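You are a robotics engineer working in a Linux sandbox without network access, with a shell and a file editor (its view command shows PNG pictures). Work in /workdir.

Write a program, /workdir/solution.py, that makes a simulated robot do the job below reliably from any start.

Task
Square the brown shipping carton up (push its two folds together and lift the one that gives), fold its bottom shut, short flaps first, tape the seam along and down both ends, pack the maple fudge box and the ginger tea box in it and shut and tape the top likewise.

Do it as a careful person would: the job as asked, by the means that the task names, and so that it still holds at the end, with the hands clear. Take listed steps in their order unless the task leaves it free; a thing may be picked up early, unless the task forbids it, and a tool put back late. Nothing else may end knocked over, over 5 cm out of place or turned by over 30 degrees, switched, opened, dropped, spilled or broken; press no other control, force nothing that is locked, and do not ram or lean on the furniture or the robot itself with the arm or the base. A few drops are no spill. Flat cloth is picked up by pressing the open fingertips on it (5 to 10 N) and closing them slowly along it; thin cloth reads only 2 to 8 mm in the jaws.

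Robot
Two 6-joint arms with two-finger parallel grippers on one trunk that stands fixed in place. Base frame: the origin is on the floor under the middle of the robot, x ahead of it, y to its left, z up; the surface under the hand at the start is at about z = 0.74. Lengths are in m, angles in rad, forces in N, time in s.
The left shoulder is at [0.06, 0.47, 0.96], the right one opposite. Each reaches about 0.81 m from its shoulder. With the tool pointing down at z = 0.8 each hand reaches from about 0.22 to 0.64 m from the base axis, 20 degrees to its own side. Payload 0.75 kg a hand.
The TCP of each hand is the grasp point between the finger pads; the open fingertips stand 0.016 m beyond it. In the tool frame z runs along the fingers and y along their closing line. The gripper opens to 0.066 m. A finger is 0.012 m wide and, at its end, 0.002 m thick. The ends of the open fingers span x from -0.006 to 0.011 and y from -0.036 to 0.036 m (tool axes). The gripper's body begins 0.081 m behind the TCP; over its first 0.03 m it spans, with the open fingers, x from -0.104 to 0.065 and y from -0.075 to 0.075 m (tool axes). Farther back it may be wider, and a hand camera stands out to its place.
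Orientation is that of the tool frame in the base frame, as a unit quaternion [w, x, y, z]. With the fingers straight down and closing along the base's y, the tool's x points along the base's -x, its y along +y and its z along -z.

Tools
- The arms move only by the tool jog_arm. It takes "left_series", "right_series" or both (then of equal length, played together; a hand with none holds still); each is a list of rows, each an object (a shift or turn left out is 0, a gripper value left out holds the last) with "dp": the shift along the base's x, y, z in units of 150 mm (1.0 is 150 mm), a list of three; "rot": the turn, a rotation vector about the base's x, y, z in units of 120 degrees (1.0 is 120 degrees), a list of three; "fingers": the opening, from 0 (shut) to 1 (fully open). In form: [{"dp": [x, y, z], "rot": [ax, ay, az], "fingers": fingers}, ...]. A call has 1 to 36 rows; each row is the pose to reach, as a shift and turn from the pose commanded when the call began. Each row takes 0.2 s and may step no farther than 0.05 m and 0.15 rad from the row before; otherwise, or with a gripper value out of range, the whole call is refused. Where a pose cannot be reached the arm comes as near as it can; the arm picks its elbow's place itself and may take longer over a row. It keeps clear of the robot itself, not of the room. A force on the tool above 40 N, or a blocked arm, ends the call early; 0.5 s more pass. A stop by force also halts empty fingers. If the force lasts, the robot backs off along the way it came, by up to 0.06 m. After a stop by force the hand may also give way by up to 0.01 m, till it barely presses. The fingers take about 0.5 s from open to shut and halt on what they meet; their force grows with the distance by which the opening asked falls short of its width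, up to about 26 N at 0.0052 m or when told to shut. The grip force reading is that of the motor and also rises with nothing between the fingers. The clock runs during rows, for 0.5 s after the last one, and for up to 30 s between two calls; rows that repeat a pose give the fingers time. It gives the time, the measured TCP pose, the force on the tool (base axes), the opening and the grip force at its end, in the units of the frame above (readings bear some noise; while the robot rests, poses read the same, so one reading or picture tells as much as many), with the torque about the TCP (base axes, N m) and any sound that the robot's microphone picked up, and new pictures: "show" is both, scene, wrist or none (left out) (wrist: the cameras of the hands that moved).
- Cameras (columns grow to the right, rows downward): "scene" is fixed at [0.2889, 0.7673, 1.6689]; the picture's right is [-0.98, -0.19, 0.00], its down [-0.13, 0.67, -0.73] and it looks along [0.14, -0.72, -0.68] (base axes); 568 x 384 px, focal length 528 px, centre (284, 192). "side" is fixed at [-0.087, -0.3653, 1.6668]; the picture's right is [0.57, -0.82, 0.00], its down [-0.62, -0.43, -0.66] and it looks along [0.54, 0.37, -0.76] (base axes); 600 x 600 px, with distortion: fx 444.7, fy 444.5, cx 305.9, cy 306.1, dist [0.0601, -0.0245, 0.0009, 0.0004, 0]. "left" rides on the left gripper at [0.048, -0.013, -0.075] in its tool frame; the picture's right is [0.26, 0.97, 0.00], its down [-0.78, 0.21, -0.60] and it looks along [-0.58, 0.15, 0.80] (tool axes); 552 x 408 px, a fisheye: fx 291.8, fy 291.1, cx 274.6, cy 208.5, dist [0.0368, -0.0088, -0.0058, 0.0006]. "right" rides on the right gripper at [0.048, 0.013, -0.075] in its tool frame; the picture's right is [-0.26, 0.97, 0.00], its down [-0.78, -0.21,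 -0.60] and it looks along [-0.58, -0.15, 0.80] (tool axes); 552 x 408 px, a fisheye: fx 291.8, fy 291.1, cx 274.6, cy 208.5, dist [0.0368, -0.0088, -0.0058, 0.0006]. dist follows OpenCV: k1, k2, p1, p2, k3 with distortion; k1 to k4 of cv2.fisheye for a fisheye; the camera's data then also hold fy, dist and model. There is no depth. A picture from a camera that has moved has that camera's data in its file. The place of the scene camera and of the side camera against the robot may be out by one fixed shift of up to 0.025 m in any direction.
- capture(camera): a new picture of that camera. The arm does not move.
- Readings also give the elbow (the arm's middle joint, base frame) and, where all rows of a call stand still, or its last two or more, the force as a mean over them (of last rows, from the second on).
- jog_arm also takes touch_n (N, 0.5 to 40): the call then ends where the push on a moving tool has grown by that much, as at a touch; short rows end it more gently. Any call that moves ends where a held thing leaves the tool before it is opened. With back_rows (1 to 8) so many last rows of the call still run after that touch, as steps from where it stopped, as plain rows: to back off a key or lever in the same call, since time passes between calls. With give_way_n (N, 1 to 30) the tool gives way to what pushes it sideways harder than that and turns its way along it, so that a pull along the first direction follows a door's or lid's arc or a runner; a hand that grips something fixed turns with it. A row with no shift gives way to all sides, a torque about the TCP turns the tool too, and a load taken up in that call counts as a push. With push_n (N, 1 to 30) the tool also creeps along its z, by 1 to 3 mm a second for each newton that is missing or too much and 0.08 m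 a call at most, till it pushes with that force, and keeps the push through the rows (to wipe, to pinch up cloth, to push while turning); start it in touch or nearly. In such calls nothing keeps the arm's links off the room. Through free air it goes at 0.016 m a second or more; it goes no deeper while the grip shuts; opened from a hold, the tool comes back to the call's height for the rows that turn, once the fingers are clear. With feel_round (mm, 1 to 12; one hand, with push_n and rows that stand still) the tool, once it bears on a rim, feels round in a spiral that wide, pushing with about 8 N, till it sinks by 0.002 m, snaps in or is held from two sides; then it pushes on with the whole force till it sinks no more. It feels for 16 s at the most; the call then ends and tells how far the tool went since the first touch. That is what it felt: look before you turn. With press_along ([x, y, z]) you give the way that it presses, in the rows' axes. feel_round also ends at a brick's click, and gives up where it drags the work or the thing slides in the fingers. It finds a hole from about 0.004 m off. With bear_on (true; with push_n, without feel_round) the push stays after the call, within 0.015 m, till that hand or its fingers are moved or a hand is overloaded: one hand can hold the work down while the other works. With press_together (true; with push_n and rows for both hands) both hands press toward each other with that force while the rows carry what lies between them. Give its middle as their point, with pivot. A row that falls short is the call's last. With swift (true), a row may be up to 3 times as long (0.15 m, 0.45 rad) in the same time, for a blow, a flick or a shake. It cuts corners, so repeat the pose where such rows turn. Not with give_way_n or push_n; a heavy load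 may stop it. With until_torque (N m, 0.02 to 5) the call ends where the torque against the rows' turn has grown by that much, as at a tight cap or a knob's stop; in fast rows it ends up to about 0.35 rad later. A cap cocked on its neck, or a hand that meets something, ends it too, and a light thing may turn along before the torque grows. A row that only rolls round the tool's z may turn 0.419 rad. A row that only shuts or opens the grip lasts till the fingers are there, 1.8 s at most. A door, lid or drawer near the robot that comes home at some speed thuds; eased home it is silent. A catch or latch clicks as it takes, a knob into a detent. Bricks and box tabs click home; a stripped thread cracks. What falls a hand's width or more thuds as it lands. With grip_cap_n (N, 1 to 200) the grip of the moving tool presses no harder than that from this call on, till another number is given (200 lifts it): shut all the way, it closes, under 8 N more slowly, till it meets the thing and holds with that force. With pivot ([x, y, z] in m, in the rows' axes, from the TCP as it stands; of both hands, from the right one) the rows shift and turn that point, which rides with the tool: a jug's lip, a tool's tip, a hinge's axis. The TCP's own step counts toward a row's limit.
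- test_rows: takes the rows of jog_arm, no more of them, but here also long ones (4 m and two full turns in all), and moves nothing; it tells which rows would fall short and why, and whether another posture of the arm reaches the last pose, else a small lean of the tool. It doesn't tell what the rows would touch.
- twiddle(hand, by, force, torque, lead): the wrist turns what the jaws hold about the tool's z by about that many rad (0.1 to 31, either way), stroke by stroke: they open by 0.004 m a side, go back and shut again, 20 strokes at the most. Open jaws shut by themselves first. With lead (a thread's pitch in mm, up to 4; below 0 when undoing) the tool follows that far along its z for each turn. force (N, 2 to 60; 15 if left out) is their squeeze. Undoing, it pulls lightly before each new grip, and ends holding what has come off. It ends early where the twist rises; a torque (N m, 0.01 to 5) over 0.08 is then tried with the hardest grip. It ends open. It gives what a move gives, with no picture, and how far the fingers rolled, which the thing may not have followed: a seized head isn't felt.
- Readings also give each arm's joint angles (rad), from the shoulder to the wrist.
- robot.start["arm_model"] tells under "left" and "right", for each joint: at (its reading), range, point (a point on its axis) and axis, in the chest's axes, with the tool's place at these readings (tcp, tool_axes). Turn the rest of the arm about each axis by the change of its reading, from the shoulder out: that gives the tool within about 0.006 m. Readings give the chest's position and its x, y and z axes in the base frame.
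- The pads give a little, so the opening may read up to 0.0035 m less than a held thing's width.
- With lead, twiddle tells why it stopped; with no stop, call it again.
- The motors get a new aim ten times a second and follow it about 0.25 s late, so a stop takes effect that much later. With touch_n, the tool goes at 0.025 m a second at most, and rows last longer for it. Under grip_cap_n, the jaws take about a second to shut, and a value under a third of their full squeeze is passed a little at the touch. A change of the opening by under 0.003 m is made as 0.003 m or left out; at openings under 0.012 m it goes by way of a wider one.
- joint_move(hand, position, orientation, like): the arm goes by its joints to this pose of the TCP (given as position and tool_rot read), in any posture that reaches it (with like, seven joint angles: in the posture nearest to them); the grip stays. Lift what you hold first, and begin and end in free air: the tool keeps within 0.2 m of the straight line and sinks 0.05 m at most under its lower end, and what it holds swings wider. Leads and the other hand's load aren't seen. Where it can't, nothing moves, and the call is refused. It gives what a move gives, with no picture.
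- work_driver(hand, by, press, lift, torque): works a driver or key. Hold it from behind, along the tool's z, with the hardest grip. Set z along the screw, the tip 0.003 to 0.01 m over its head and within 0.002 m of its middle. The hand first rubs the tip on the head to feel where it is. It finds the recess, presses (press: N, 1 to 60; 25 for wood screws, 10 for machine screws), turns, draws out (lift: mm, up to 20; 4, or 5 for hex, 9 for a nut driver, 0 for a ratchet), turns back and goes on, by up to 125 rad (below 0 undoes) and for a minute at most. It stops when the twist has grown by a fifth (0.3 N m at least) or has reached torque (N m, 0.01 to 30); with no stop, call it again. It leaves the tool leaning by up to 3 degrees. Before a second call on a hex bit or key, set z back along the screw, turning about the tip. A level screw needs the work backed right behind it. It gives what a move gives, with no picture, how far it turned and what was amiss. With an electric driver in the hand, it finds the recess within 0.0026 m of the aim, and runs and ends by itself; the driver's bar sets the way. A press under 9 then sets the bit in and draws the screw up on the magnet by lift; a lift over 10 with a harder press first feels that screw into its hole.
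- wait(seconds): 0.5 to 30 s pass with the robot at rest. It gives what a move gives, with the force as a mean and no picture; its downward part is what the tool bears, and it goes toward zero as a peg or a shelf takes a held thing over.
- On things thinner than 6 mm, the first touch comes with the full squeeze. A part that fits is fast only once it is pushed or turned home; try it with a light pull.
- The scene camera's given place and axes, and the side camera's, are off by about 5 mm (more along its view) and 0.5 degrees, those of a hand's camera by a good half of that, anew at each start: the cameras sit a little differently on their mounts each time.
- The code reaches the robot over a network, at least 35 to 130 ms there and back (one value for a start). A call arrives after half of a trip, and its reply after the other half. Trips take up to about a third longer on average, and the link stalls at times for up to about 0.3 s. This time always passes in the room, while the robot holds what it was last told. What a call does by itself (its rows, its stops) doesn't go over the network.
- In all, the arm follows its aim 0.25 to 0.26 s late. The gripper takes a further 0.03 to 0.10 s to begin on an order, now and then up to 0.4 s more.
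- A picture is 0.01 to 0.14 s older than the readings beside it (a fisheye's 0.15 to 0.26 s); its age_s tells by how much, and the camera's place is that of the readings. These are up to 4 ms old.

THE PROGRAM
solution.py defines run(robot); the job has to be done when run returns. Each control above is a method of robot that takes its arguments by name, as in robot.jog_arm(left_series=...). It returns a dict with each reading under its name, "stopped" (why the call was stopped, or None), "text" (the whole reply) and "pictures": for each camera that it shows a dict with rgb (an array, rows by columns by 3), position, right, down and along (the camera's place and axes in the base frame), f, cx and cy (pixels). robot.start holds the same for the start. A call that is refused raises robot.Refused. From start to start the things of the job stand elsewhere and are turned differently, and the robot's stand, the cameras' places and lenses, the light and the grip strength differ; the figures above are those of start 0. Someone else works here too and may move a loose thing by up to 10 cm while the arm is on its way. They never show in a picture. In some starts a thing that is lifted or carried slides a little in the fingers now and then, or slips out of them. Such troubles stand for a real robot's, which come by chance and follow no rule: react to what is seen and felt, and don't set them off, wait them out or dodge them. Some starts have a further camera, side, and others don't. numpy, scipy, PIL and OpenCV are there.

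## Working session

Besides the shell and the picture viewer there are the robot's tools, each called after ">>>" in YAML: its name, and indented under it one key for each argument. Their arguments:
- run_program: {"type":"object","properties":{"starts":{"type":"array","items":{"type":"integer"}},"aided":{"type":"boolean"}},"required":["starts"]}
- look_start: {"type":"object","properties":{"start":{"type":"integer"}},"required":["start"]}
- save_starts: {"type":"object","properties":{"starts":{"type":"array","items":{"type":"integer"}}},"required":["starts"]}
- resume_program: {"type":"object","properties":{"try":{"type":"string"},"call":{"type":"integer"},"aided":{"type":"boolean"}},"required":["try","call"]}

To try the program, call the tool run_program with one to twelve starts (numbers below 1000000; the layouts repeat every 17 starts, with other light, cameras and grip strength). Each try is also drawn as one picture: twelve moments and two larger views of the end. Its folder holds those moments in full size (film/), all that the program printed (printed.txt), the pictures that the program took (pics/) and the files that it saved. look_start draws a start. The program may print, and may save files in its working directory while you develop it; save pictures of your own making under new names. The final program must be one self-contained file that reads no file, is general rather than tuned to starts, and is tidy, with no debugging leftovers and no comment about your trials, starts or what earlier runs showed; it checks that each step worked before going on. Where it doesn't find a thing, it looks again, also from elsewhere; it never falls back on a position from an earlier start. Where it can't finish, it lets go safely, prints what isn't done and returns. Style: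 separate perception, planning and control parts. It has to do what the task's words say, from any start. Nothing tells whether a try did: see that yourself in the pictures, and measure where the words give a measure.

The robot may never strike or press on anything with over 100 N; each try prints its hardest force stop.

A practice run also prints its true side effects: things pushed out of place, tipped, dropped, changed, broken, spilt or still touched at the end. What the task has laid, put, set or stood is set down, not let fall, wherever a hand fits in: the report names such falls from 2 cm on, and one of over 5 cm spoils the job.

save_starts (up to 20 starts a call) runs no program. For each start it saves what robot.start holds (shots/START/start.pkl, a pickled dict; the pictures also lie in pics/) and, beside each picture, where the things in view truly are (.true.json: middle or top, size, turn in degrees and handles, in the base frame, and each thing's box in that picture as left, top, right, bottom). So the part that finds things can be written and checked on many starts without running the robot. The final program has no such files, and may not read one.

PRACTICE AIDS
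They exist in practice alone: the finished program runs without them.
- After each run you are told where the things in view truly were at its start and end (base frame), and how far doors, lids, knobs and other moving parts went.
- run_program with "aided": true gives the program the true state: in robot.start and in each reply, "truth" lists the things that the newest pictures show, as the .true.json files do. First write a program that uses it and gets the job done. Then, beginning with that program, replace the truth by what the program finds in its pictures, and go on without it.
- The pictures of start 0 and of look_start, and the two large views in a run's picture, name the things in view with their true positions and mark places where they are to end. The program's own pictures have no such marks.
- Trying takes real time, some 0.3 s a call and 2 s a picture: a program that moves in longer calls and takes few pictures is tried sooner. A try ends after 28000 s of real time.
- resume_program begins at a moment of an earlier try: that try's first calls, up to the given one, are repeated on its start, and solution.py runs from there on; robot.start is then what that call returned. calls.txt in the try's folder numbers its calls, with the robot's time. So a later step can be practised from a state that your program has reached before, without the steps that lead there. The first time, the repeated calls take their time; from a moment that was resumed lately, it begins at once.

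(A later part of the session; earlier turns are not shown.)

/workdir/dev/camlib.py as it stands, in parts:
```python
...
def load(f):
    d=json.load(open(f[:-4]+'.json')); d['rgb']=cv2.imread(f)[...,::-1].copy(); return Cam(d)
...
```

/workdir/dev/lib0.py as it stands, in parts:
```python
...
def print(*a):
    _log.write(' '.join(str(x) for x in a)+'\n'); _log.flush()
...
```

```bash
cd /workdir && ls dev runs && cat dev/lib0.py && cat dev/mk.sh dev/last.sh
```

```text
dev:
camlib.py
e1.py
e2.py
e3.py
e4.py
e5.py
e6.py
e7.py
e8.py
id1.py
id2.py
id3.pkl
id3.py
id4.py
last.sh
lib0.py
mk.sh
mont.py

runs:
002_start3
003_start14
004_start3
005_start3
006_start3
007_start3
008_start15
009_start15
010_start13
010_start16
010_start4
import numpy as np, cv2, json, pickle, time
from scipy.spatial.transform import Rotation as Rot
np.set_printoptions(precision=4, suppress=True, linewidth=200)
A=lambda *x: np.array(x,float)
def unit(v): v=np.asarray(v,float); return v/np.linalg.norm(v)
def q2R(q): return Rot.from_quat([q[1],q[2],q[3],q[0]]).as_matrix()
def rv(v): return Rot.from_rotvec(v).as_matrix()
def logR(R): return Rot.from_matrix(R).as_rotvec()
def Rz(a): return rv([0,0,a])
def frame(z,y):
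    z=unit(z); y=np.asarray(y,float); y=unit(y-z*(y@z)); return np.c_[np.cross(y,z),y,z]
def framex(z,x):
    z=unit(z); x=np.asarray(x,float); x=unit(x-z*(x@z)); return np.c_[x,np.cross(z,x),z]
rad=np.radians; deg=np.degrees
class Bot:
    def __init__(s,robot):
        s.r=robot; s.last=robot.start; s.cmd={h:s.pose(h) for h in('left','right')}; s.T={}; s.note(robot.start)
    def pose(s,h): return np.array(s.last[h+'_position']),q2R(s.last[h+'_tool_rot'])
    def note(s,r):
        for t in r.get('truth',[]) or []: s.T[t['name'].replace('brown shipping carton ','')]=t
    def rows(s,paths,step=0.04,astep=0.12):
        n=len(next(iter(paths.values()))); out={h:[] for h in paths}; cur={h:s.cmd[h] for h in paths}
        for i in range(n):
            k=1
            for h in paths:
                p,R=paths[h][i][:2]; k=max(k,int(np.ceil(np.linalg.norm(p-cur[h][0])/step)),int(np.ceil(np.linalg.norm(logR(R@cur[h][1].T))/astep)))
            for h in paths:
                p,R=paths[h][i][:2]; g=paths[h][i][2] if len(paths[h][i])>2 else None; p0,R0=cur[h]; w=logR(R@R0.T)
                for j in range(1,k+1): out[h].append((p0+(p-p0)*j/k,rv(w*j/k)@R0,g))
                cur[h]=(p,R)
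        return out
    def go(s,step=0.04,astep=0.12,tag='',left=None,right=None,**kw):
        paths={h:(v if isinstance(v,list) else [v]) for h,v in(('left',left),('right',right)) if v is not None}
        rows=s.rows(paths,step,astep); n=len(next(iter(rows.values()))); i=0
        while i<n:
            j=min(n,i+36)
            for h in rows:
                for k in range(i,j):
                    if np.linalg.norm(logR(rows[h][k][1]@s.cmd[h][1].T))>2.0: j=k; break
            a={}
            for h in rows:
                p0,R0=s.cmd[h]; L=[]
                for p,R,g in rows[h][i:j]:
                    d={'dp':((p-p0)/0.15).tolist(),'rot':(logR(R@R0.T)/rad(120)).tolist()}
                    if g is not None: d['fingers']=float(g)
                    L.append(d)
                a[h+'_series']=L
            k2=dict(kw)
            if j<n: k2.pop('show',None)
            r=s.r.jog_arm(**a,**k2); s.last=r; s.note(r)
            for h in rows: s.cmd[h]=rows[h][j-1][:2]
            ex=[l for l in r['text'].split('\n') if not l.startswith(('left_','right_','chest','time','right joints','left joints','stops so far'))]
            if ex: print('  !',tag,' | '.join(ex).replace('the force on the tool changed by as much as was asked; the commanded pose now lies on the row\'s line, as far along as the tool got','touch').replace('approached as far as the arm can','').replace('(1 is at the shoulder)','')[:200])
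            if r['stopped'] or 'out of reach' in r['text']:
                for h in rows: s.cmd[h]=s.pose(h)
                break
            i=j
        for h in rows:
            p,R=s.pose(h); pt,Rt=rows[h][-1][:2]
            print(f"{r['time']:.0f} {tag} {h[0]} p{mm(p)} e{mm(p-pt)} r{ii(deg(logR(R@Rt.T)))} F{ii(r[h+'_force'])} T{ii(100*A(*r[h+'_wrist_torque']))} g{r[h+'_finger_gap']*1000:.1f}")
        return r
    def cap(s,c):
        r=s.r.capture(camera=c); s.note(r); return r['pictures'][c]
    def angles(s): return {k:v['now'] for k,v in s.T.items() if 'now' in v}
_log=open('log.txt','w')
def print(*a):
    _log.write(' '.join(str(x) for x in a)+'\n'); _log.flush()
def Ry(a): return rv([0,a,0])
SH={'left':A(0.06,0.47,0.96),'right':A(0.06,-0.47,0.96)}
def ik(h,p,R):
    s=1 if h=='right' else -1; w=p-0.1997*R[:,2]-SH[h]; a=np.arctan2(w[1],w[0]); r=np.hypot(w[0],w[1]); d=np.linalg.norm(w); L1=np.hypot(.06,.3); L2=.3
    d2=min(d,L1+L2-1e-4); e=np.arccos((d2*d2-L1*L1-L2*L2)/(2*L1*L2)); up=np.arctan2(r,w[2])-np.arctan2(L2*np.sin(e),L1+L2*np.cos(e)); o=np.arctan2(.06,.3)
    M=(Rz(a)@Ry(up+e)).T@R
    return A(s*a,up-o,0,e+o,s*np.arctan2(M[1,2],M[0,2]),np.arccos(np.clip(M[2,2],-1,1)),s*np.arctan2(M[2,1],-M[2,0])),d
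Z=A(0,0,1)
def lookpose(h,t,ray,d,up=None):
    """tool pose whose camera sees t along ray at distance d, image upside-down-level"""
    s=1 if h=='right' else -1; camp=A(0.048,0.013*s,-0.075); c=unit([-0.40,-0.11*s,0.91])
    Ft=framex(c,[-1,-0.26*s,0]); ray=unit(ray); Fw=framex(ray,Z if up is None else up); R=Fw@Ft.T
    return A(*t)-ray*d-R@camp,R

def ii(v): return '('+','.join(str(int(round(x))) for x in v)+')'
def mm(v): return ii(1000*np.asarray(v))
def R2q(R): q=Rot.from_matrix(R).as_quat(); return [q[3],q[0],q[1],q[2]]
def jm(b,h,p,R):
    r=b.r.joint_move(hand=h,position=list(map(float,p)),orientation=list(map(float,R2q(R)))); b.last=r; b.note(r); b.cmd[h]=(p,R)
    p2,R2=b.pose(h); print(f"{r['time']:.0f} jm {h[0]} p{mm(p2)} e{mm(p2-p)} r{ii(deg(logR(R2@R.T)))}",[l for l in r['text'].split('\n') if not l.startswith(('left_','right_','chest','time','right joints','left joints','stops so far'))] or '')
def tip(p,R,y=0,g=None,z=0.016): return (p-R@A(0.002,y,z),R,g)
def C(b):
    T=b.T; c=T['brown shipping carton']; a=b.angles(); f=lambda k:a.get(k)
    print('    C',mm(c['centre']),c['yaw'],c['tilt'],'walls',f('right wall'),f('left wall'),'bot',[f(k+' bottom flap') for k in('left','right','front','back')],'top',[f(k+' top flap') for k in('left','right','front','back')])
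def corners(R,gap): return np.array([[x,s*(gap/2+0.003),0.016] for x in(-0.006,0.011) for s in(-1,1)])@R.T
def place(p,R,gap,u):
    """TCP so that lowest tip corner is at p's z and the foremost (along u) corner is at p along u"""
    c=corners(R,gap); return p-u*(c@u).max()-Z*c[:,2].min()
#!/bin/bash
cd /workdir/dev; cat "$@" > ../solution.py; python3 -m py_compile ../solution.py && echo built
#!/bin/bash
cd /workdir/runs; d=$(ls -d */ | tail -1); ln -sfn /workdir/runs/$d /workdir/L; echo $d $(date +%T); ls $d/pics/*.png | xargs -n1 basename | sed 's/.png//' | tr '\n' ' '; echo; cut -c1-${1:-220} $d/log.txt
```

View /workdir/start0/pics/000_scene.png

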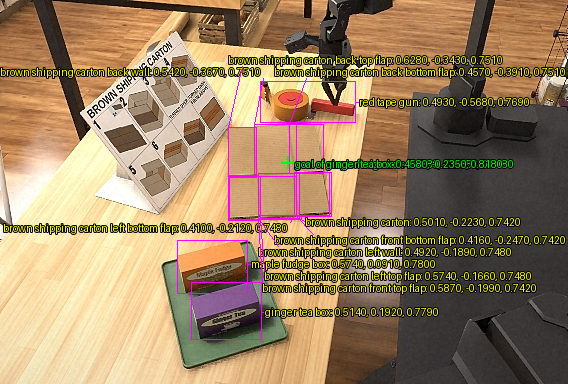

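View /workdir/start0/pics/000_side.png

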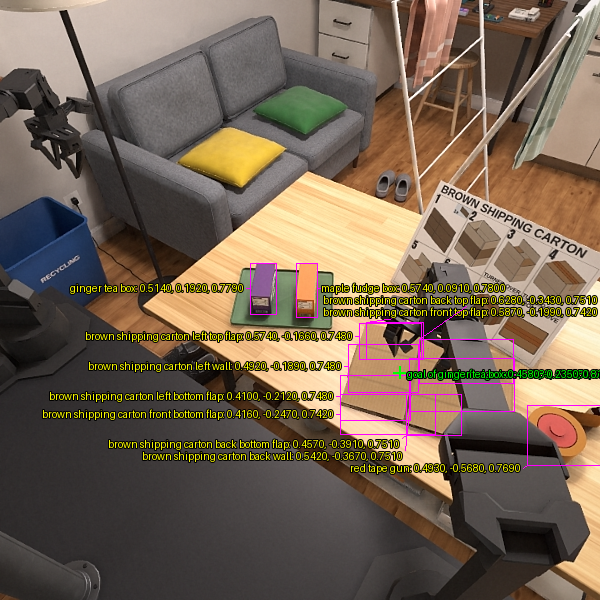

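```bash
cd /workdir && cat dev/e6.py && echo ------- && cat dev/e7.py && echo ------ && cat runs/008_start15/calls.txt | head -20 && cat runs/009_start15/log.txt | cut -c1-200 | head -80
```

```text
def run(robot):
    b=Bot(robot)
    t=b.T['treat tray']; c=A(*t['centre']); y=rad(t['yaw']); u=A(np.cos(y),np.sin(y),0); v=A(-u[1],u[0],0)
    p=c+0.133*v; p[2]=0.742; R=frame(-Z,v)
    jm(b,'left',*tip(p+0.1*Z,R)[:2]); jm(b,'right',A(0.35,-0.4,0.95),frame(-Z,[0,1,0]))
    b.go(left=[tip(p+0.05*Z,R,g=0.4),tip(p-0.002*Z,R)],step=0.015)
    b.go(left=[tip(p+0.002*Z,R,g=0)]*2,show='both')
    p+=A(0,0.17,0)
    b.go(left=tip(p+0.003*Z,R),step=0.01); print(b.T['treat tray'])
    b.go(left=[tip(p+0.003*Z,R,g=0.4)]*2+[tip(p+0.12*Z,R)],step=0.02)
    t=b.T['brown shipping carton']; c=A(*t['centre']); c[2]=0.74; y=rad(t['yaw']); u=A(np.cos(y),np.sin(y),0); v=A(-u[1],u[0],0)
    Lf=c-0.112*u; H=c+0.11*u; Rf=c+0.262*u
    el=rad(42); RL=framex(u*np.cos(el)-Z*np.sin(el),-Z)
    er=rad(50); RR=framex(-u*np.cos(er)-Z*np.sin(er),-v)
    print(RR)
    b.go(left=tip(Lf-0.02*u+0.08*Z,RL,g=0.8),right=tip(Rf+0.02*u+0.08*Z,RR,-0.034,1))
    b.go(left=tip(Lf-0.02*u-0.002*Z,RL),right=tip(Rf+0.02*u-0.006*Z,RR,-0.034),step=0.01,show='both'); C(b)
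    b.go(left=tip(Lf-0.00*u-0.002*Z,RL),right=tip(Rf-0.008*u-0.004*Z,RR,-0.034),step=0.004,show='both'); C(b); b.cap('side')
    for a in (8,16,30,45,60,75,90,100):
        a=rad(a); F=H+0.146*(u*np.cos(a)+Z*np.sin(a))+0.003*Z; k=min(1,a/rad(90))
        b.go(right=tip(F,RR,-0.034*(1-k),z=0.010-0.028*k),step=0.006,show='scene'); C(b)
    p=b.cmd['right'][0]
    b.go(right=(p+0.03*u,RR),step=0.006); C(b)
    b.go(right=(p+0.08*u+0.05*Z,RR),step=0.01,show='scene'); C(b)
    for i in range(3): b.note(robot.wait(seconds=5)); C(b)
-------
def run(robot):
    b=Bot(robot)
    jm(b,'left',A(0.35,0.1,0.9),frame(-Z,[0,1,0])); jm(b,'right',A(0.35,-0.4,0.95),frame(-Z,[0,1,0]))
    for ll,lr in((30,-5),(8,8),(0,0)):
        b.cap('scene')
        t=b.T['brown shipping carton']; c=A(*t['centre']); c[2]=0.74; y=rad(t['yaw']); u=A(np.cos(y),np.sin(y),0); v=A(-u[1],u[0],0)
        Lf=c-0.11*u; Rf=c+0.26*u
        RL=framex(u*np.sin(rad(ll))-Z*np.cos(rad(ll)),-u); RR=framex(-u*np.sin(rad(lr))-Z*np.cos(rad(lr)),u)
        pl=place(Lf,RL,0.03,u); pr=place(Rf,RR,0.03,-u)
        b.go(left=(pl-0.012*u+0.03*Z,RL,0.5),right=(pr+0.012*u+0.03*Z,RR,0.5))
        b.go(left=(pl-0.012*u-0.001*Z,RL),right=(pr+0.012*u-0.003*Z,RR),step=0.005)
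        for d,h in((0.004,0),(0.010,0),(0.010,0.012),(0.016,0.014),(0.022,0.016),(0.022,0.03)):
            b.go(left=(pl+d*u,RL),right=(pr-d*u+h*Z,RR),step=0.003); C(b)
        b.cap('left'); b.cap('right'); b.cap('scene')
        if b.angles()['left wall']>10: break
        b.go(left=(pl+0.01*u,RL),right=(pr-0.01*u,RR),step=0.005)
        b.go(left=[(pl-0.015*u,RL),(pl-0.015*u+0.06*Z,RL)],right=[(pr+0.015*u,RR),(pr+0.015*u+0.06*Z,RR)],step=0.01)
------
1 1.7 s joint_move
2 3.6 s joint_move
3 5.8 s jog_arm
4 6.8 s jog_arm
5 11.1 s jog_arm
6 13.4 s jog_arm
7 17.9 s jog_arm
8 20.4 s jog_arm
9 23.1 s jog_arm
10 25.9 s jog_arm
11 26.0 s capture
12 27.4 s jog_arm
13 28.6 s jog_arm
14 30.2 s jog_arm
15 32.0 s jog_arm
16 33.8 s jog_arm
17 35.6 s jog_arm
18 37.5 s jog_arm
19 39.0 s jog_arm
20 40.7 s jog_arm
15 jm l p(347,104,893) e(-3,4,-7) r(1,1,0) 
16 jm r p(348,-400,944) e(-2,0,-6) r(0,1,0) 
19  l p(344,42,783) e(-5,4,-6) r(1,1,0) F(-1,2,1) T(-2,-11,3) g33.0
19  r p(371,-375,785) e(1,-2,-1) r(0,0,-1) F(0,0,0) T(-1,6,-2) g33.0
21  l p(344,42,754) e(-5,4,-4) r(1,1,0) F(-2,6,6) T(12,-2,3) g32.6
21  r p(370,-374,756) e(0,-1,2) r(0,0,0) F(-3,-1,14) T(0,-4,-4) g32.1
23  l p(353,32,754) e(3,10,-6) r(1,1,1) F(-4,7,7) T(12,-16,16) g32.8
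23  r p(370,-373,756) e(1,-16,0) r(-1,0,-3) F(-4,-10,12) T(-8,-27,-18) g32.8
    C (356,-97,742) -87.0 0 walls 2.0 2.0 bot [0.0, -0.0, 0.0, 0.0] top [0.0, -0.0, 0.0, 0.0]
24  l p(352,24,754) e(2,7,-6) r(1,1,1) F(-2,3,1) T(-5,-4,6) g33.0
24  r p(370,-372,756) e(1,-20,0) r(-1,0,-4) F(-4,-12,14) T(-13,-25,-22) g32.8
    C (356,-101,742) -87.0 0 walls 2.0 2.0 bot [0.0, -0.0, 0.0, 0.0] top [0.0, -0.0, 0.0, 0.0]
26  l p(352,23,754) e(2,7,-6) r(1,0,0) F(-2,8,7) T(7,-11,4) g32.8
26  r p(364,-365,757) e(-6,-14,-11) r(-1,2,0) F(1,-6,-4) T(0,-11,22) g33.0
    C (354,-101,742) -88.0 0 walls 2.0 2.0 bot [0.0, -0.0, 0.0, 0.0] top [0.0, -0.0, 0.0, 0.0]
27  l p(353,23,753) e(3,13,-6) r(1,1,0) F(-6,15,10) T(14,-13,1) g32.1
27  r p(363,-365,758) e(-6,-20,-12) r(-2,2,0) F(-1,-9,-3) T(3,-11,23) g33.0
    C (354,-101,743) -88.0 0 walls 2.0 2.0 bot [0.0, -0.0, 0.0, 0.0] top [0.0, -0.0, 0.0, 0.0]
28  l p(358,21,754) e(7,17,-6) r(1,0,0) F(-8,20,15) T(-3,23,-28) g33.4
28  r p(362,-367,760) e(-7,-28,-13) r(-2,3,-1) F(0,-16,-3) T(-2,-27,29) g33.0
    C (356,-102,743) -89.0 1 walls 2.0 2.0 bot [0.0, -0.0, 0.0, 0.0] top [0.0, -0.0, 0.0, 0.0]
30  l p(359,21,754) e(8,17,-6) r(1,0,0) F(-7,18,13) T(-1,22,-28) g33.2
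30  r p(363,-367,773) e(-5,-27,-13) r(-2,3,-1) F(0,-14,-2) T(-2,-13,36) g33.0
    C (357,-103,747) -89.0 3 walls 2.0 2.0 bot [0.0, -0.0, 0.0, 0.0] top [0.0, -0.0, 0.0, 0.0]
32  l p(359,22,754) e(9,6,-5) r(0,1,1) F(3,1,7) T(-5,16,-10) g32.6
32  r p(371,-365,756) e(1,-14,0) r(-1,1,0) F(1,-8,10) T(-2,36,19) g33.0
35  l p(345,46,801) e(-4,5,-18) r(2,1,0) F(1,-2,-2) T(-5,-3,4) g33.0
35  r p(364,-379,808) e(-7,-3,-9) r(-1,2,0) F(1,0,-3) T(-2,-9,7) g33.0
36  l p(348,36,781) e(-4,6,-6) r(1,1,0) F(-2,3,0) T(-5,-3,0) g33.0
36  r p(373,-379,786) e(-1,0,-1) r(0,1,0) F(0,0,1) T(-4,6,0) g33.0
38  l p(350,36,754) e(-2,6,-3) r(1,0,0) F(-2,5,6) T(14,-4,4) g33.0
38  r p(372,-379,757) e(-2,0,3) r(0,1,0) F(-4,-1,15) T(-17,-11,-4) g31.9
40  l p(358,26,754) e(5,11,-4) r(1,1,2) F(-5,11,10) T(21,-17,19) g32.8
40  r p(372,-378,757) e(0,-14,0) r(0,1,-2) F(-5,-9,12) T(-24,-20,-18) g32.3
    C (359,-100,742) -87.0 0 walls 2.0 2.0 bot [0.0, -0.0, 0.0, 0.0] top [0.0, -0.0, 0.0, 0.0]
41  l p(360,22,754) e(7,13,-4) r(1,1,2) F(-3,10,9) T(16,-12,18) g32.8
41  r p(373,-378,757) e(0,-20,0) r(0,1,-4) F(-4,-12,14) T(-28,-9,-19) g32.6
    C (359,-104,742) -87.0 0 walls 2.0 2.0 bot [0.0, -0.0, 0.0, 0.0] top [0.0, -0.0, 0.0, 0.0]
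43  l p(360,21,754) e(7,13,-4) r(1,0,1) F(-4,11,10) T(15,-14,5) g32.3
43  r p(366,-370,760) e(-6,-12,-9) r(-1,2,0) F(1,-5,-2) T(-3,-11,12) g33.0
    C (360,-104,743) -88.0 0 walls 2.0 2.0 bot [0.0, -0.0, 0.0, 0.0] top [0.0, -0.0, 0.0, 0.0]
44  l p(361,21,754) e(8,19,-4) r(2,1,1) F(-10,21,18) T(34,-14,3) g31.7
44  r p(367,-370,761) e(-5,-18,-10) r(-1,2,-1) F(1,-10,-2) T(-3,-4,16) g33.0
    C (360,-104,743) -88.0 1 walls 2.0 2.0 bot [0.0, -0.0, 0.0, 0.0] top [0.0, -0.0, 0.0, 0.0]
  !  stopped in row 3 (left hand): the force on the tool passed its limit at 40 N (the readings are from after the stop); the commanded pose is now the measured one
45  l p(362,20,754) e(8,24,-3) r(3,1,2) F(-2,5,7) T(11,-18,7) g32.3
45  r p(368,-370,762) e(-4,-25,-12) r(-1,2,-1) F(0,0,1) T(-1,-9,0) g33.0
    C (360,-105,742) -88.0 0 walls 2.0 2.0 bot [0.0, -0.0, 0.0, 0.0] top [0.0, -0.0, 0.0, 0.0]
48  l p(371,18,754) e(17,22,-3) r(2,0,1) F(-3,18,3) T(24,10,-24) g29.5
48  r p(372,-370,779) e(0,-24,-8) r(-1,1,-1) F(0,-14,-2) T(-15,-5,22) g33.0
    C (367,-107,742) -88.0 0 walls 8.1 8.2 bot [0.0, -0.0, 0.0, 0.0] top [0.0, -0.0, 0.0, 0.0]
51  l p(370,21,753) e(17,13,-4) r(1,0,1) F(4,4,5) T(8,12,-13) g29.0
51  r p(379,-369,762) e(6,-11,4) r(0,-1,0) F(1,-9,9) T(-11,24,25) g33.0
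53  l p(350,34,805) e(-2,1,-13) r(1,1,-1) F(-1,0,-1) T(-6,0,3) g29.5
53  r p(370,-382,811) e(-4,0,-6) r(0,1,0) F(0,0,-2) T(0,-10,-3) g33.0
54  l p(361,25,790) e(1,0,4) r(0,0,0) F(-2,4,1) T(-10,-1,-1) g33.4
54  r p(379,-381,787) e(-3,-1,1) r(0,0,0) F(-2,-1,1) T(3,6,3) g33.0
56  l p(362,25,760) e(2,0,5) r(0,0,0) F(-1,2,2) T(3,7,-2) g33.4
56  r p(382,-381,756) e(0,0,3) r(0,0,0) F(-2,0,9) T(-9,23,-1) g33.2
58  l p(366,15,757) e(5,6,1) r(0,0,0) F(-4,9,3) T(-3,3,-11) g33.7
58  r p(381,-374,756) e(1,-9,0) r(0,0,0) F(-2,-6,3) T(8,-8,10) g33.0
    C (367,-108,742) -87.0 0 walls 2.0 2.0 bot [0.0, -0.0, 0.0, 0.0] top [0.0, -0.0, 0.0, 0.0]
59  l p(370,14,757) e(9,11,1) r(1,0,0) F(-5,14,5) T(3,10,-15) g33.7
59  r p(382,-374,756) e(1,-16,0) r(0,0,0) F(-2,-10,1) T(2,-10,21) g33.0
    C (370,-109,742) -87.0 0 walls 2.0 2.0 bot [0.0, -0.0, 0.0, 0.0] top [0.0, -0.0, 0.0, 0.0]
61  l p(371,14,757) e(9,11,1) r(1,0,0) F(-5,12,4) T(5,9,-16) g33.7
61  r p(378,-374,760) e(-3,-16,-8) r(-1,1,0) F(0,-8,-3) T(-2,-12,21) g33.0
    C (369,-109,743) -88.0 1 walls 2.0 2.0 bot [0.0, -0.0, 0.0, 0.0] top [0.0, -0.0, 0.0, 0.0]
62  l p(376,13,757) e(14,16,1) r(1,0,0) F(-7,18,7) T(4,16,-28) g33.7
62  r p(378,-375,761) e(-2,-22,-9) r(-1,2,0) F(0,-14,-2) T(2,-4,30) g33.0
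    C (373,-110,743) -89.0 1 walls 2.0 2.1 bot [0.0, -0.0, 0.0, 0.0] top [0.0, -0.0, 0.0, 0.0]
63  l p(381,13,757) e(19,22,1) r(2,0,0) F(-7,22,10) T(9,18,-31) g33.9
63  r p(379,-376,762) e(-1,-29,-10) r(-2,2,-1) F(-1,-17,-3) T(-3,-22,34) g33.0
    C (377,-111,744) -89.0 1 walls 2.1 2.1 bot [0.0, -0.0, 0.0, 0.0] top [0.0, -0.0, 0.0, 0.0]
65  l p(382,13,757) e(19,22,1) r(2,0,0) F(-7,20,9) T(7,16,-34) g33.7
65  r p(380,-375,777) e(0,-28,-9) r(-2,1,-1) F(0,-16,-2) T(0,-9,33) g33.0
    C (378,-111,748) -89.0 3 walls 2.1 2.1 bot [0.0, -0.0, 0.0, 0.0] top [0.0, -0.0, 0.0, 0.0]
67  l p(381,15,757) e(19,12,1) r(1,-1,0) F(4,3,8) T(10,19,-14) g33.0
67  r p(385,-374,758) e(5,-16,2) r(-1,0,0) F(0,-10,2) T(-11,5,25) g33.0
70  l p(360,32,802) e(0,4,-14) r(1,1,0) F(-1,0,-1) T(-7,-9,2) g33.4
```

```bash
cd /workdir && python3 -c "
import json,glob
d=json.load(open(glob.glob('shots/15/pics/*scene.true.json')[0]))
print(type(d))
for t in (d if isinstance(d,list) else d.get('things',d)): print(t)
"; cat dev/camlib.py
```

```text
<class 'dict'>
{'name': 'brown shipping carton', 'centre': [0.356, -0.097, 0.742], 'size': [0.22, 0.101, 0.004], 'yaw': -87.0, 'tilt': 0, 'foot_top_z': [0.74, 0.743]}
{'name': 'maple fudge box', 'centre': [0.416, 0.182, 0.78], 'size': [0.135, 0.048, 0.072], 'yaw': 87.0, 'tilt': 0, 'foot_top_z': [0.744, 0.816], 'box': [195, 105, 227, 164]}
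{'name': 'brown shipping carton inside', 'top': [0.311, -0.099, 0.818], 'size': [0.208, 0.138], 'yaw': -87.0}
{'name': 'ginger tea box', 'centre': [0.533, 0.176, 0.779], 'size': [0.125, 0.052, 0.07], 'yaw': 87.0, 'tilt': 0, 'foot_top_z': [0.744, 0.814], 'box': [241, 100, 275, 154]}
{'name': 'brown shipping carton left bottom flap', 'centre': [0.269, -0.066, 0.748], 'handles': [[0.24, -0.091, 0.749]], 'moves': 'turns', 'axis': [0.05, -1.0, 0.03], 'pivot': [0.307, -0.064, 0.748], 'now': 0.0, 'shut_open': [90.0, 0.0], 'box': [145, 202, 197, 260]}
{'name': 'brown shipping carton front bottom flap', 'centre': [0.267, -0.101, 0.742], 'handles': [[0.235, -0.067, 0.742]], 'moves': 'turns', 'axis': [-0.05, 1.0, 0.0], 'pivot': [0.305, -0.099, 0.742], 'now': 0.0, 'shut_open': [90.0, 0.0], 'box': [144, 212, 195, 262]}
{'name': 'brown shipping carton left wall', 'centre': [0.354, -0.061, 0.748], 'moves': 'turns', 'axis': [-1.0, -0.05, 0.0], 'pivot': [0.358, -0.136, 0.749], 'now': 2.0, 'shut_open': [90.0, 0.0], 'box': [180, 190, 242, 249]}
{'name': 'brown shipping carton back bottom flap', 'centre': [0.274, -0.251, 0.751], 'handles': [[0.246, -0.288, 0.751]], 'moves': 'turns', 'axis': [0.05, -1.0, 0.0], 'pivot': [0.312, -0.249, 0.751], 'now': 0.0, 'shut_open': [90.0, 0.0], 'box': [157, 251, 228, 362]}
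{'name': 'brown shipping carton left top flap', 'centre': [0.439, -0.057, 0.748], 'handles': [[0.468, -0.056, 0.748]], 'moves': 'turns', 'axis': [-0.05, 1.0, -0.03], 'pivot': [0.401, -0.059, 0.748], 'now': 0.0, 'shut_open': [90.0, 0.0], 'box': [222, 182, 277, 235]}
{'name': 'brown shipping carton back wall', 'centre': [0.363, -0.246, 0.751], 'moves': 'turns', 'axis': [-1.0, -0.05, 0.0], 'pivot': [0.368, -0.356, 0.749], 'now': 178.0, 'shut_open': [90.0, 0.0], 'box': [195, 235, 287, 347]}
{'name': 'brown shipping carton front top flap', 'centre': [0.444, -0.092, 0.742], 'handles': [[0.474, -0.091, 0.742]], 'moves': 'turns', 'axis': [0.05, -1.0, 0.0], 'pivot': [0.406, -0.094, 0.742], 'now': 0.0, 'shut_open': [90.0, 0.0], 'box': [245, 183, 278, 236]}
{'name': 'brown shipping carton right bottom flap', 'centre': [0.28, -0.285, 0.744], 'handles': [[0.249, -0.263, 0.744]], 'moves': 'turns', 'axis': [-0.05, 1.0, -0.03], 'pivot': [0.318, -0.284, 0.744], 'now': -0.0, 'shut_open': [90.0, 0.0], 'box': [186, 346, 228, 362]}
{'name': 'brown shipping carton right wall', 'centre': [0.364, -0.282, 0.744], 'moves': 'turns', 'axis': [-1.0, -0.05, 0.0], 'pivot': [0.361, -0.206, 0.743], 'now': 2.0, 'shut_open': [90.0, 0.0], 'box': [231, 328, 284, 348]}
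{'name': 'treat tray', 'centre': [0.478, 0.179, 0.745], 'size': [0.21, 0.27, 0.011], 'yaw': 87.0, 'tilt': 0, 'foot_top_z': [0.74, 0.751], 'box': [178, 109, 300, 178]}
{'name': 'brown shipping carton back top flap', 'centre': [0.452, -0.242, 0.751], 'handles': [[0.481, -0.241, 0.751]], 'moves': 'turns', 'axis': [-0.05, 1.0, 0.0], 'pivot': [0.413, -0.244, 0.751], 'now': 0.0, 'shut_open': [90.0, 0.0], 'box': [245, 226, 325, 325]}
{'name': 'brown shipping carton right top flap', 'centre': [0.449, -0.277, 0.744], 'handles': [[0.479, -0.276, 0.744]], 'moves': 'turns', 'axis': [0.05, -1.0, 0.03], 'pivot': [0.411, -0.279, 0.744], 'now': -0.0, 'shut_open': [90.0, 0.0], 'box': [287, 312, 323, 326]}
import numpy as np, cv2, json
class Cam:
    def __init__(s,d):
        s.p=np.array(d['position'],float); R=np.c_[d['right'],d['down'],d['along']]; u,_,vt=np.linalg.svd(R); s.R=u@vt
        s.f=d['f']; s.fy=d.get('fy',d['f']); s.cx=d['cx']; s.cy=d['cy']; s.k=d.get('dist'); s.model=d.get('model'); s.rgb=d.get('rgb')
    def proj(s,P):
        c=(np.asarray(P,float)-s.p)@s.R; x,y,z=c[...,0],c[...,1],c[...,2]; k=s.k
        if s.model=='fisheye':
            r=np.hypot(x,y)+1e-12; t=np.arctan2(r,z); t2=t*t; td=t*(1+t2*(k[0]+t2*(k[1]+t2*(k[2]+t2*k[3])))); a,b=x/r*td,y/r*td
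        else:
            a,b=x/z,y/z
            if k is not None:
                r2=a*a+b*b; g=1+r2*(k[0]+r2*(k[1]+r2*k[4])); a,b=a*g+2*k[2]*a*b+k[3]*(r2+2*a*a),b*g+k[2]*(r2+2*b*b)+2*k[3]*a*b
        return np.stack([s.f*a+s.cx,s.fy*b+s.cy],-1)
    def ray(s,uv):
        uv=np.asarray(uv,float).reshape(-1,1,2); K=np.array([[s.f,0,s.cx],[0,s.fy,s.cy],[0,0,1]])
        if s.model=='fisheye': n=cv2.fisheye.undistortPoints(uv,K,np.array(s.k,float))
        else: n=cv2.undistortPoints(uv,K,None if s.k is None else np.array(s.k,float))
        n=np.c_[n.reshape(-1,2),np.ones(len(uv))]@s.R.T; return n/np.linalg.norm(n,axis=1,keepdims=True)
    def onz(s,uv,z): d=s.ray(uv); return s.p+d*((z-s.p[2])/d[:,2:])
def load(f):
    d=json.load(open(f[:-4]+'.json')); d['rgb']=cv2.imread(f)[...,::-1].copy(); return Cam(d)
def ortho(c,o,u,v,w,h,res):
    a,b=np.meshgrid(np.arange(w)*res,np.arange(h)*res); P=np.array(o)+a[...,None]*np.array(u)+b[...,None]*np.array(v)
    m=c.proj(P).astype(np.float32); return cv2.remap(c.rgb,m[...,0],m[...,1],cv2.INTER_CUBIC)
def grid(im,step):
    im=im.copy(); o=im.copy()
    o[::step]=(0,255,255); o[:,::step]=(0,255,255); o[::step*5]=(0,0,255); o[:,::step*5]=(0,0,255); return cv2.addWeighted(im,0.6,o,0.4,0)
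def save(n,im): cv2.imwrite('/workdir/v/'+n+'.png',im[...,::-1])
```

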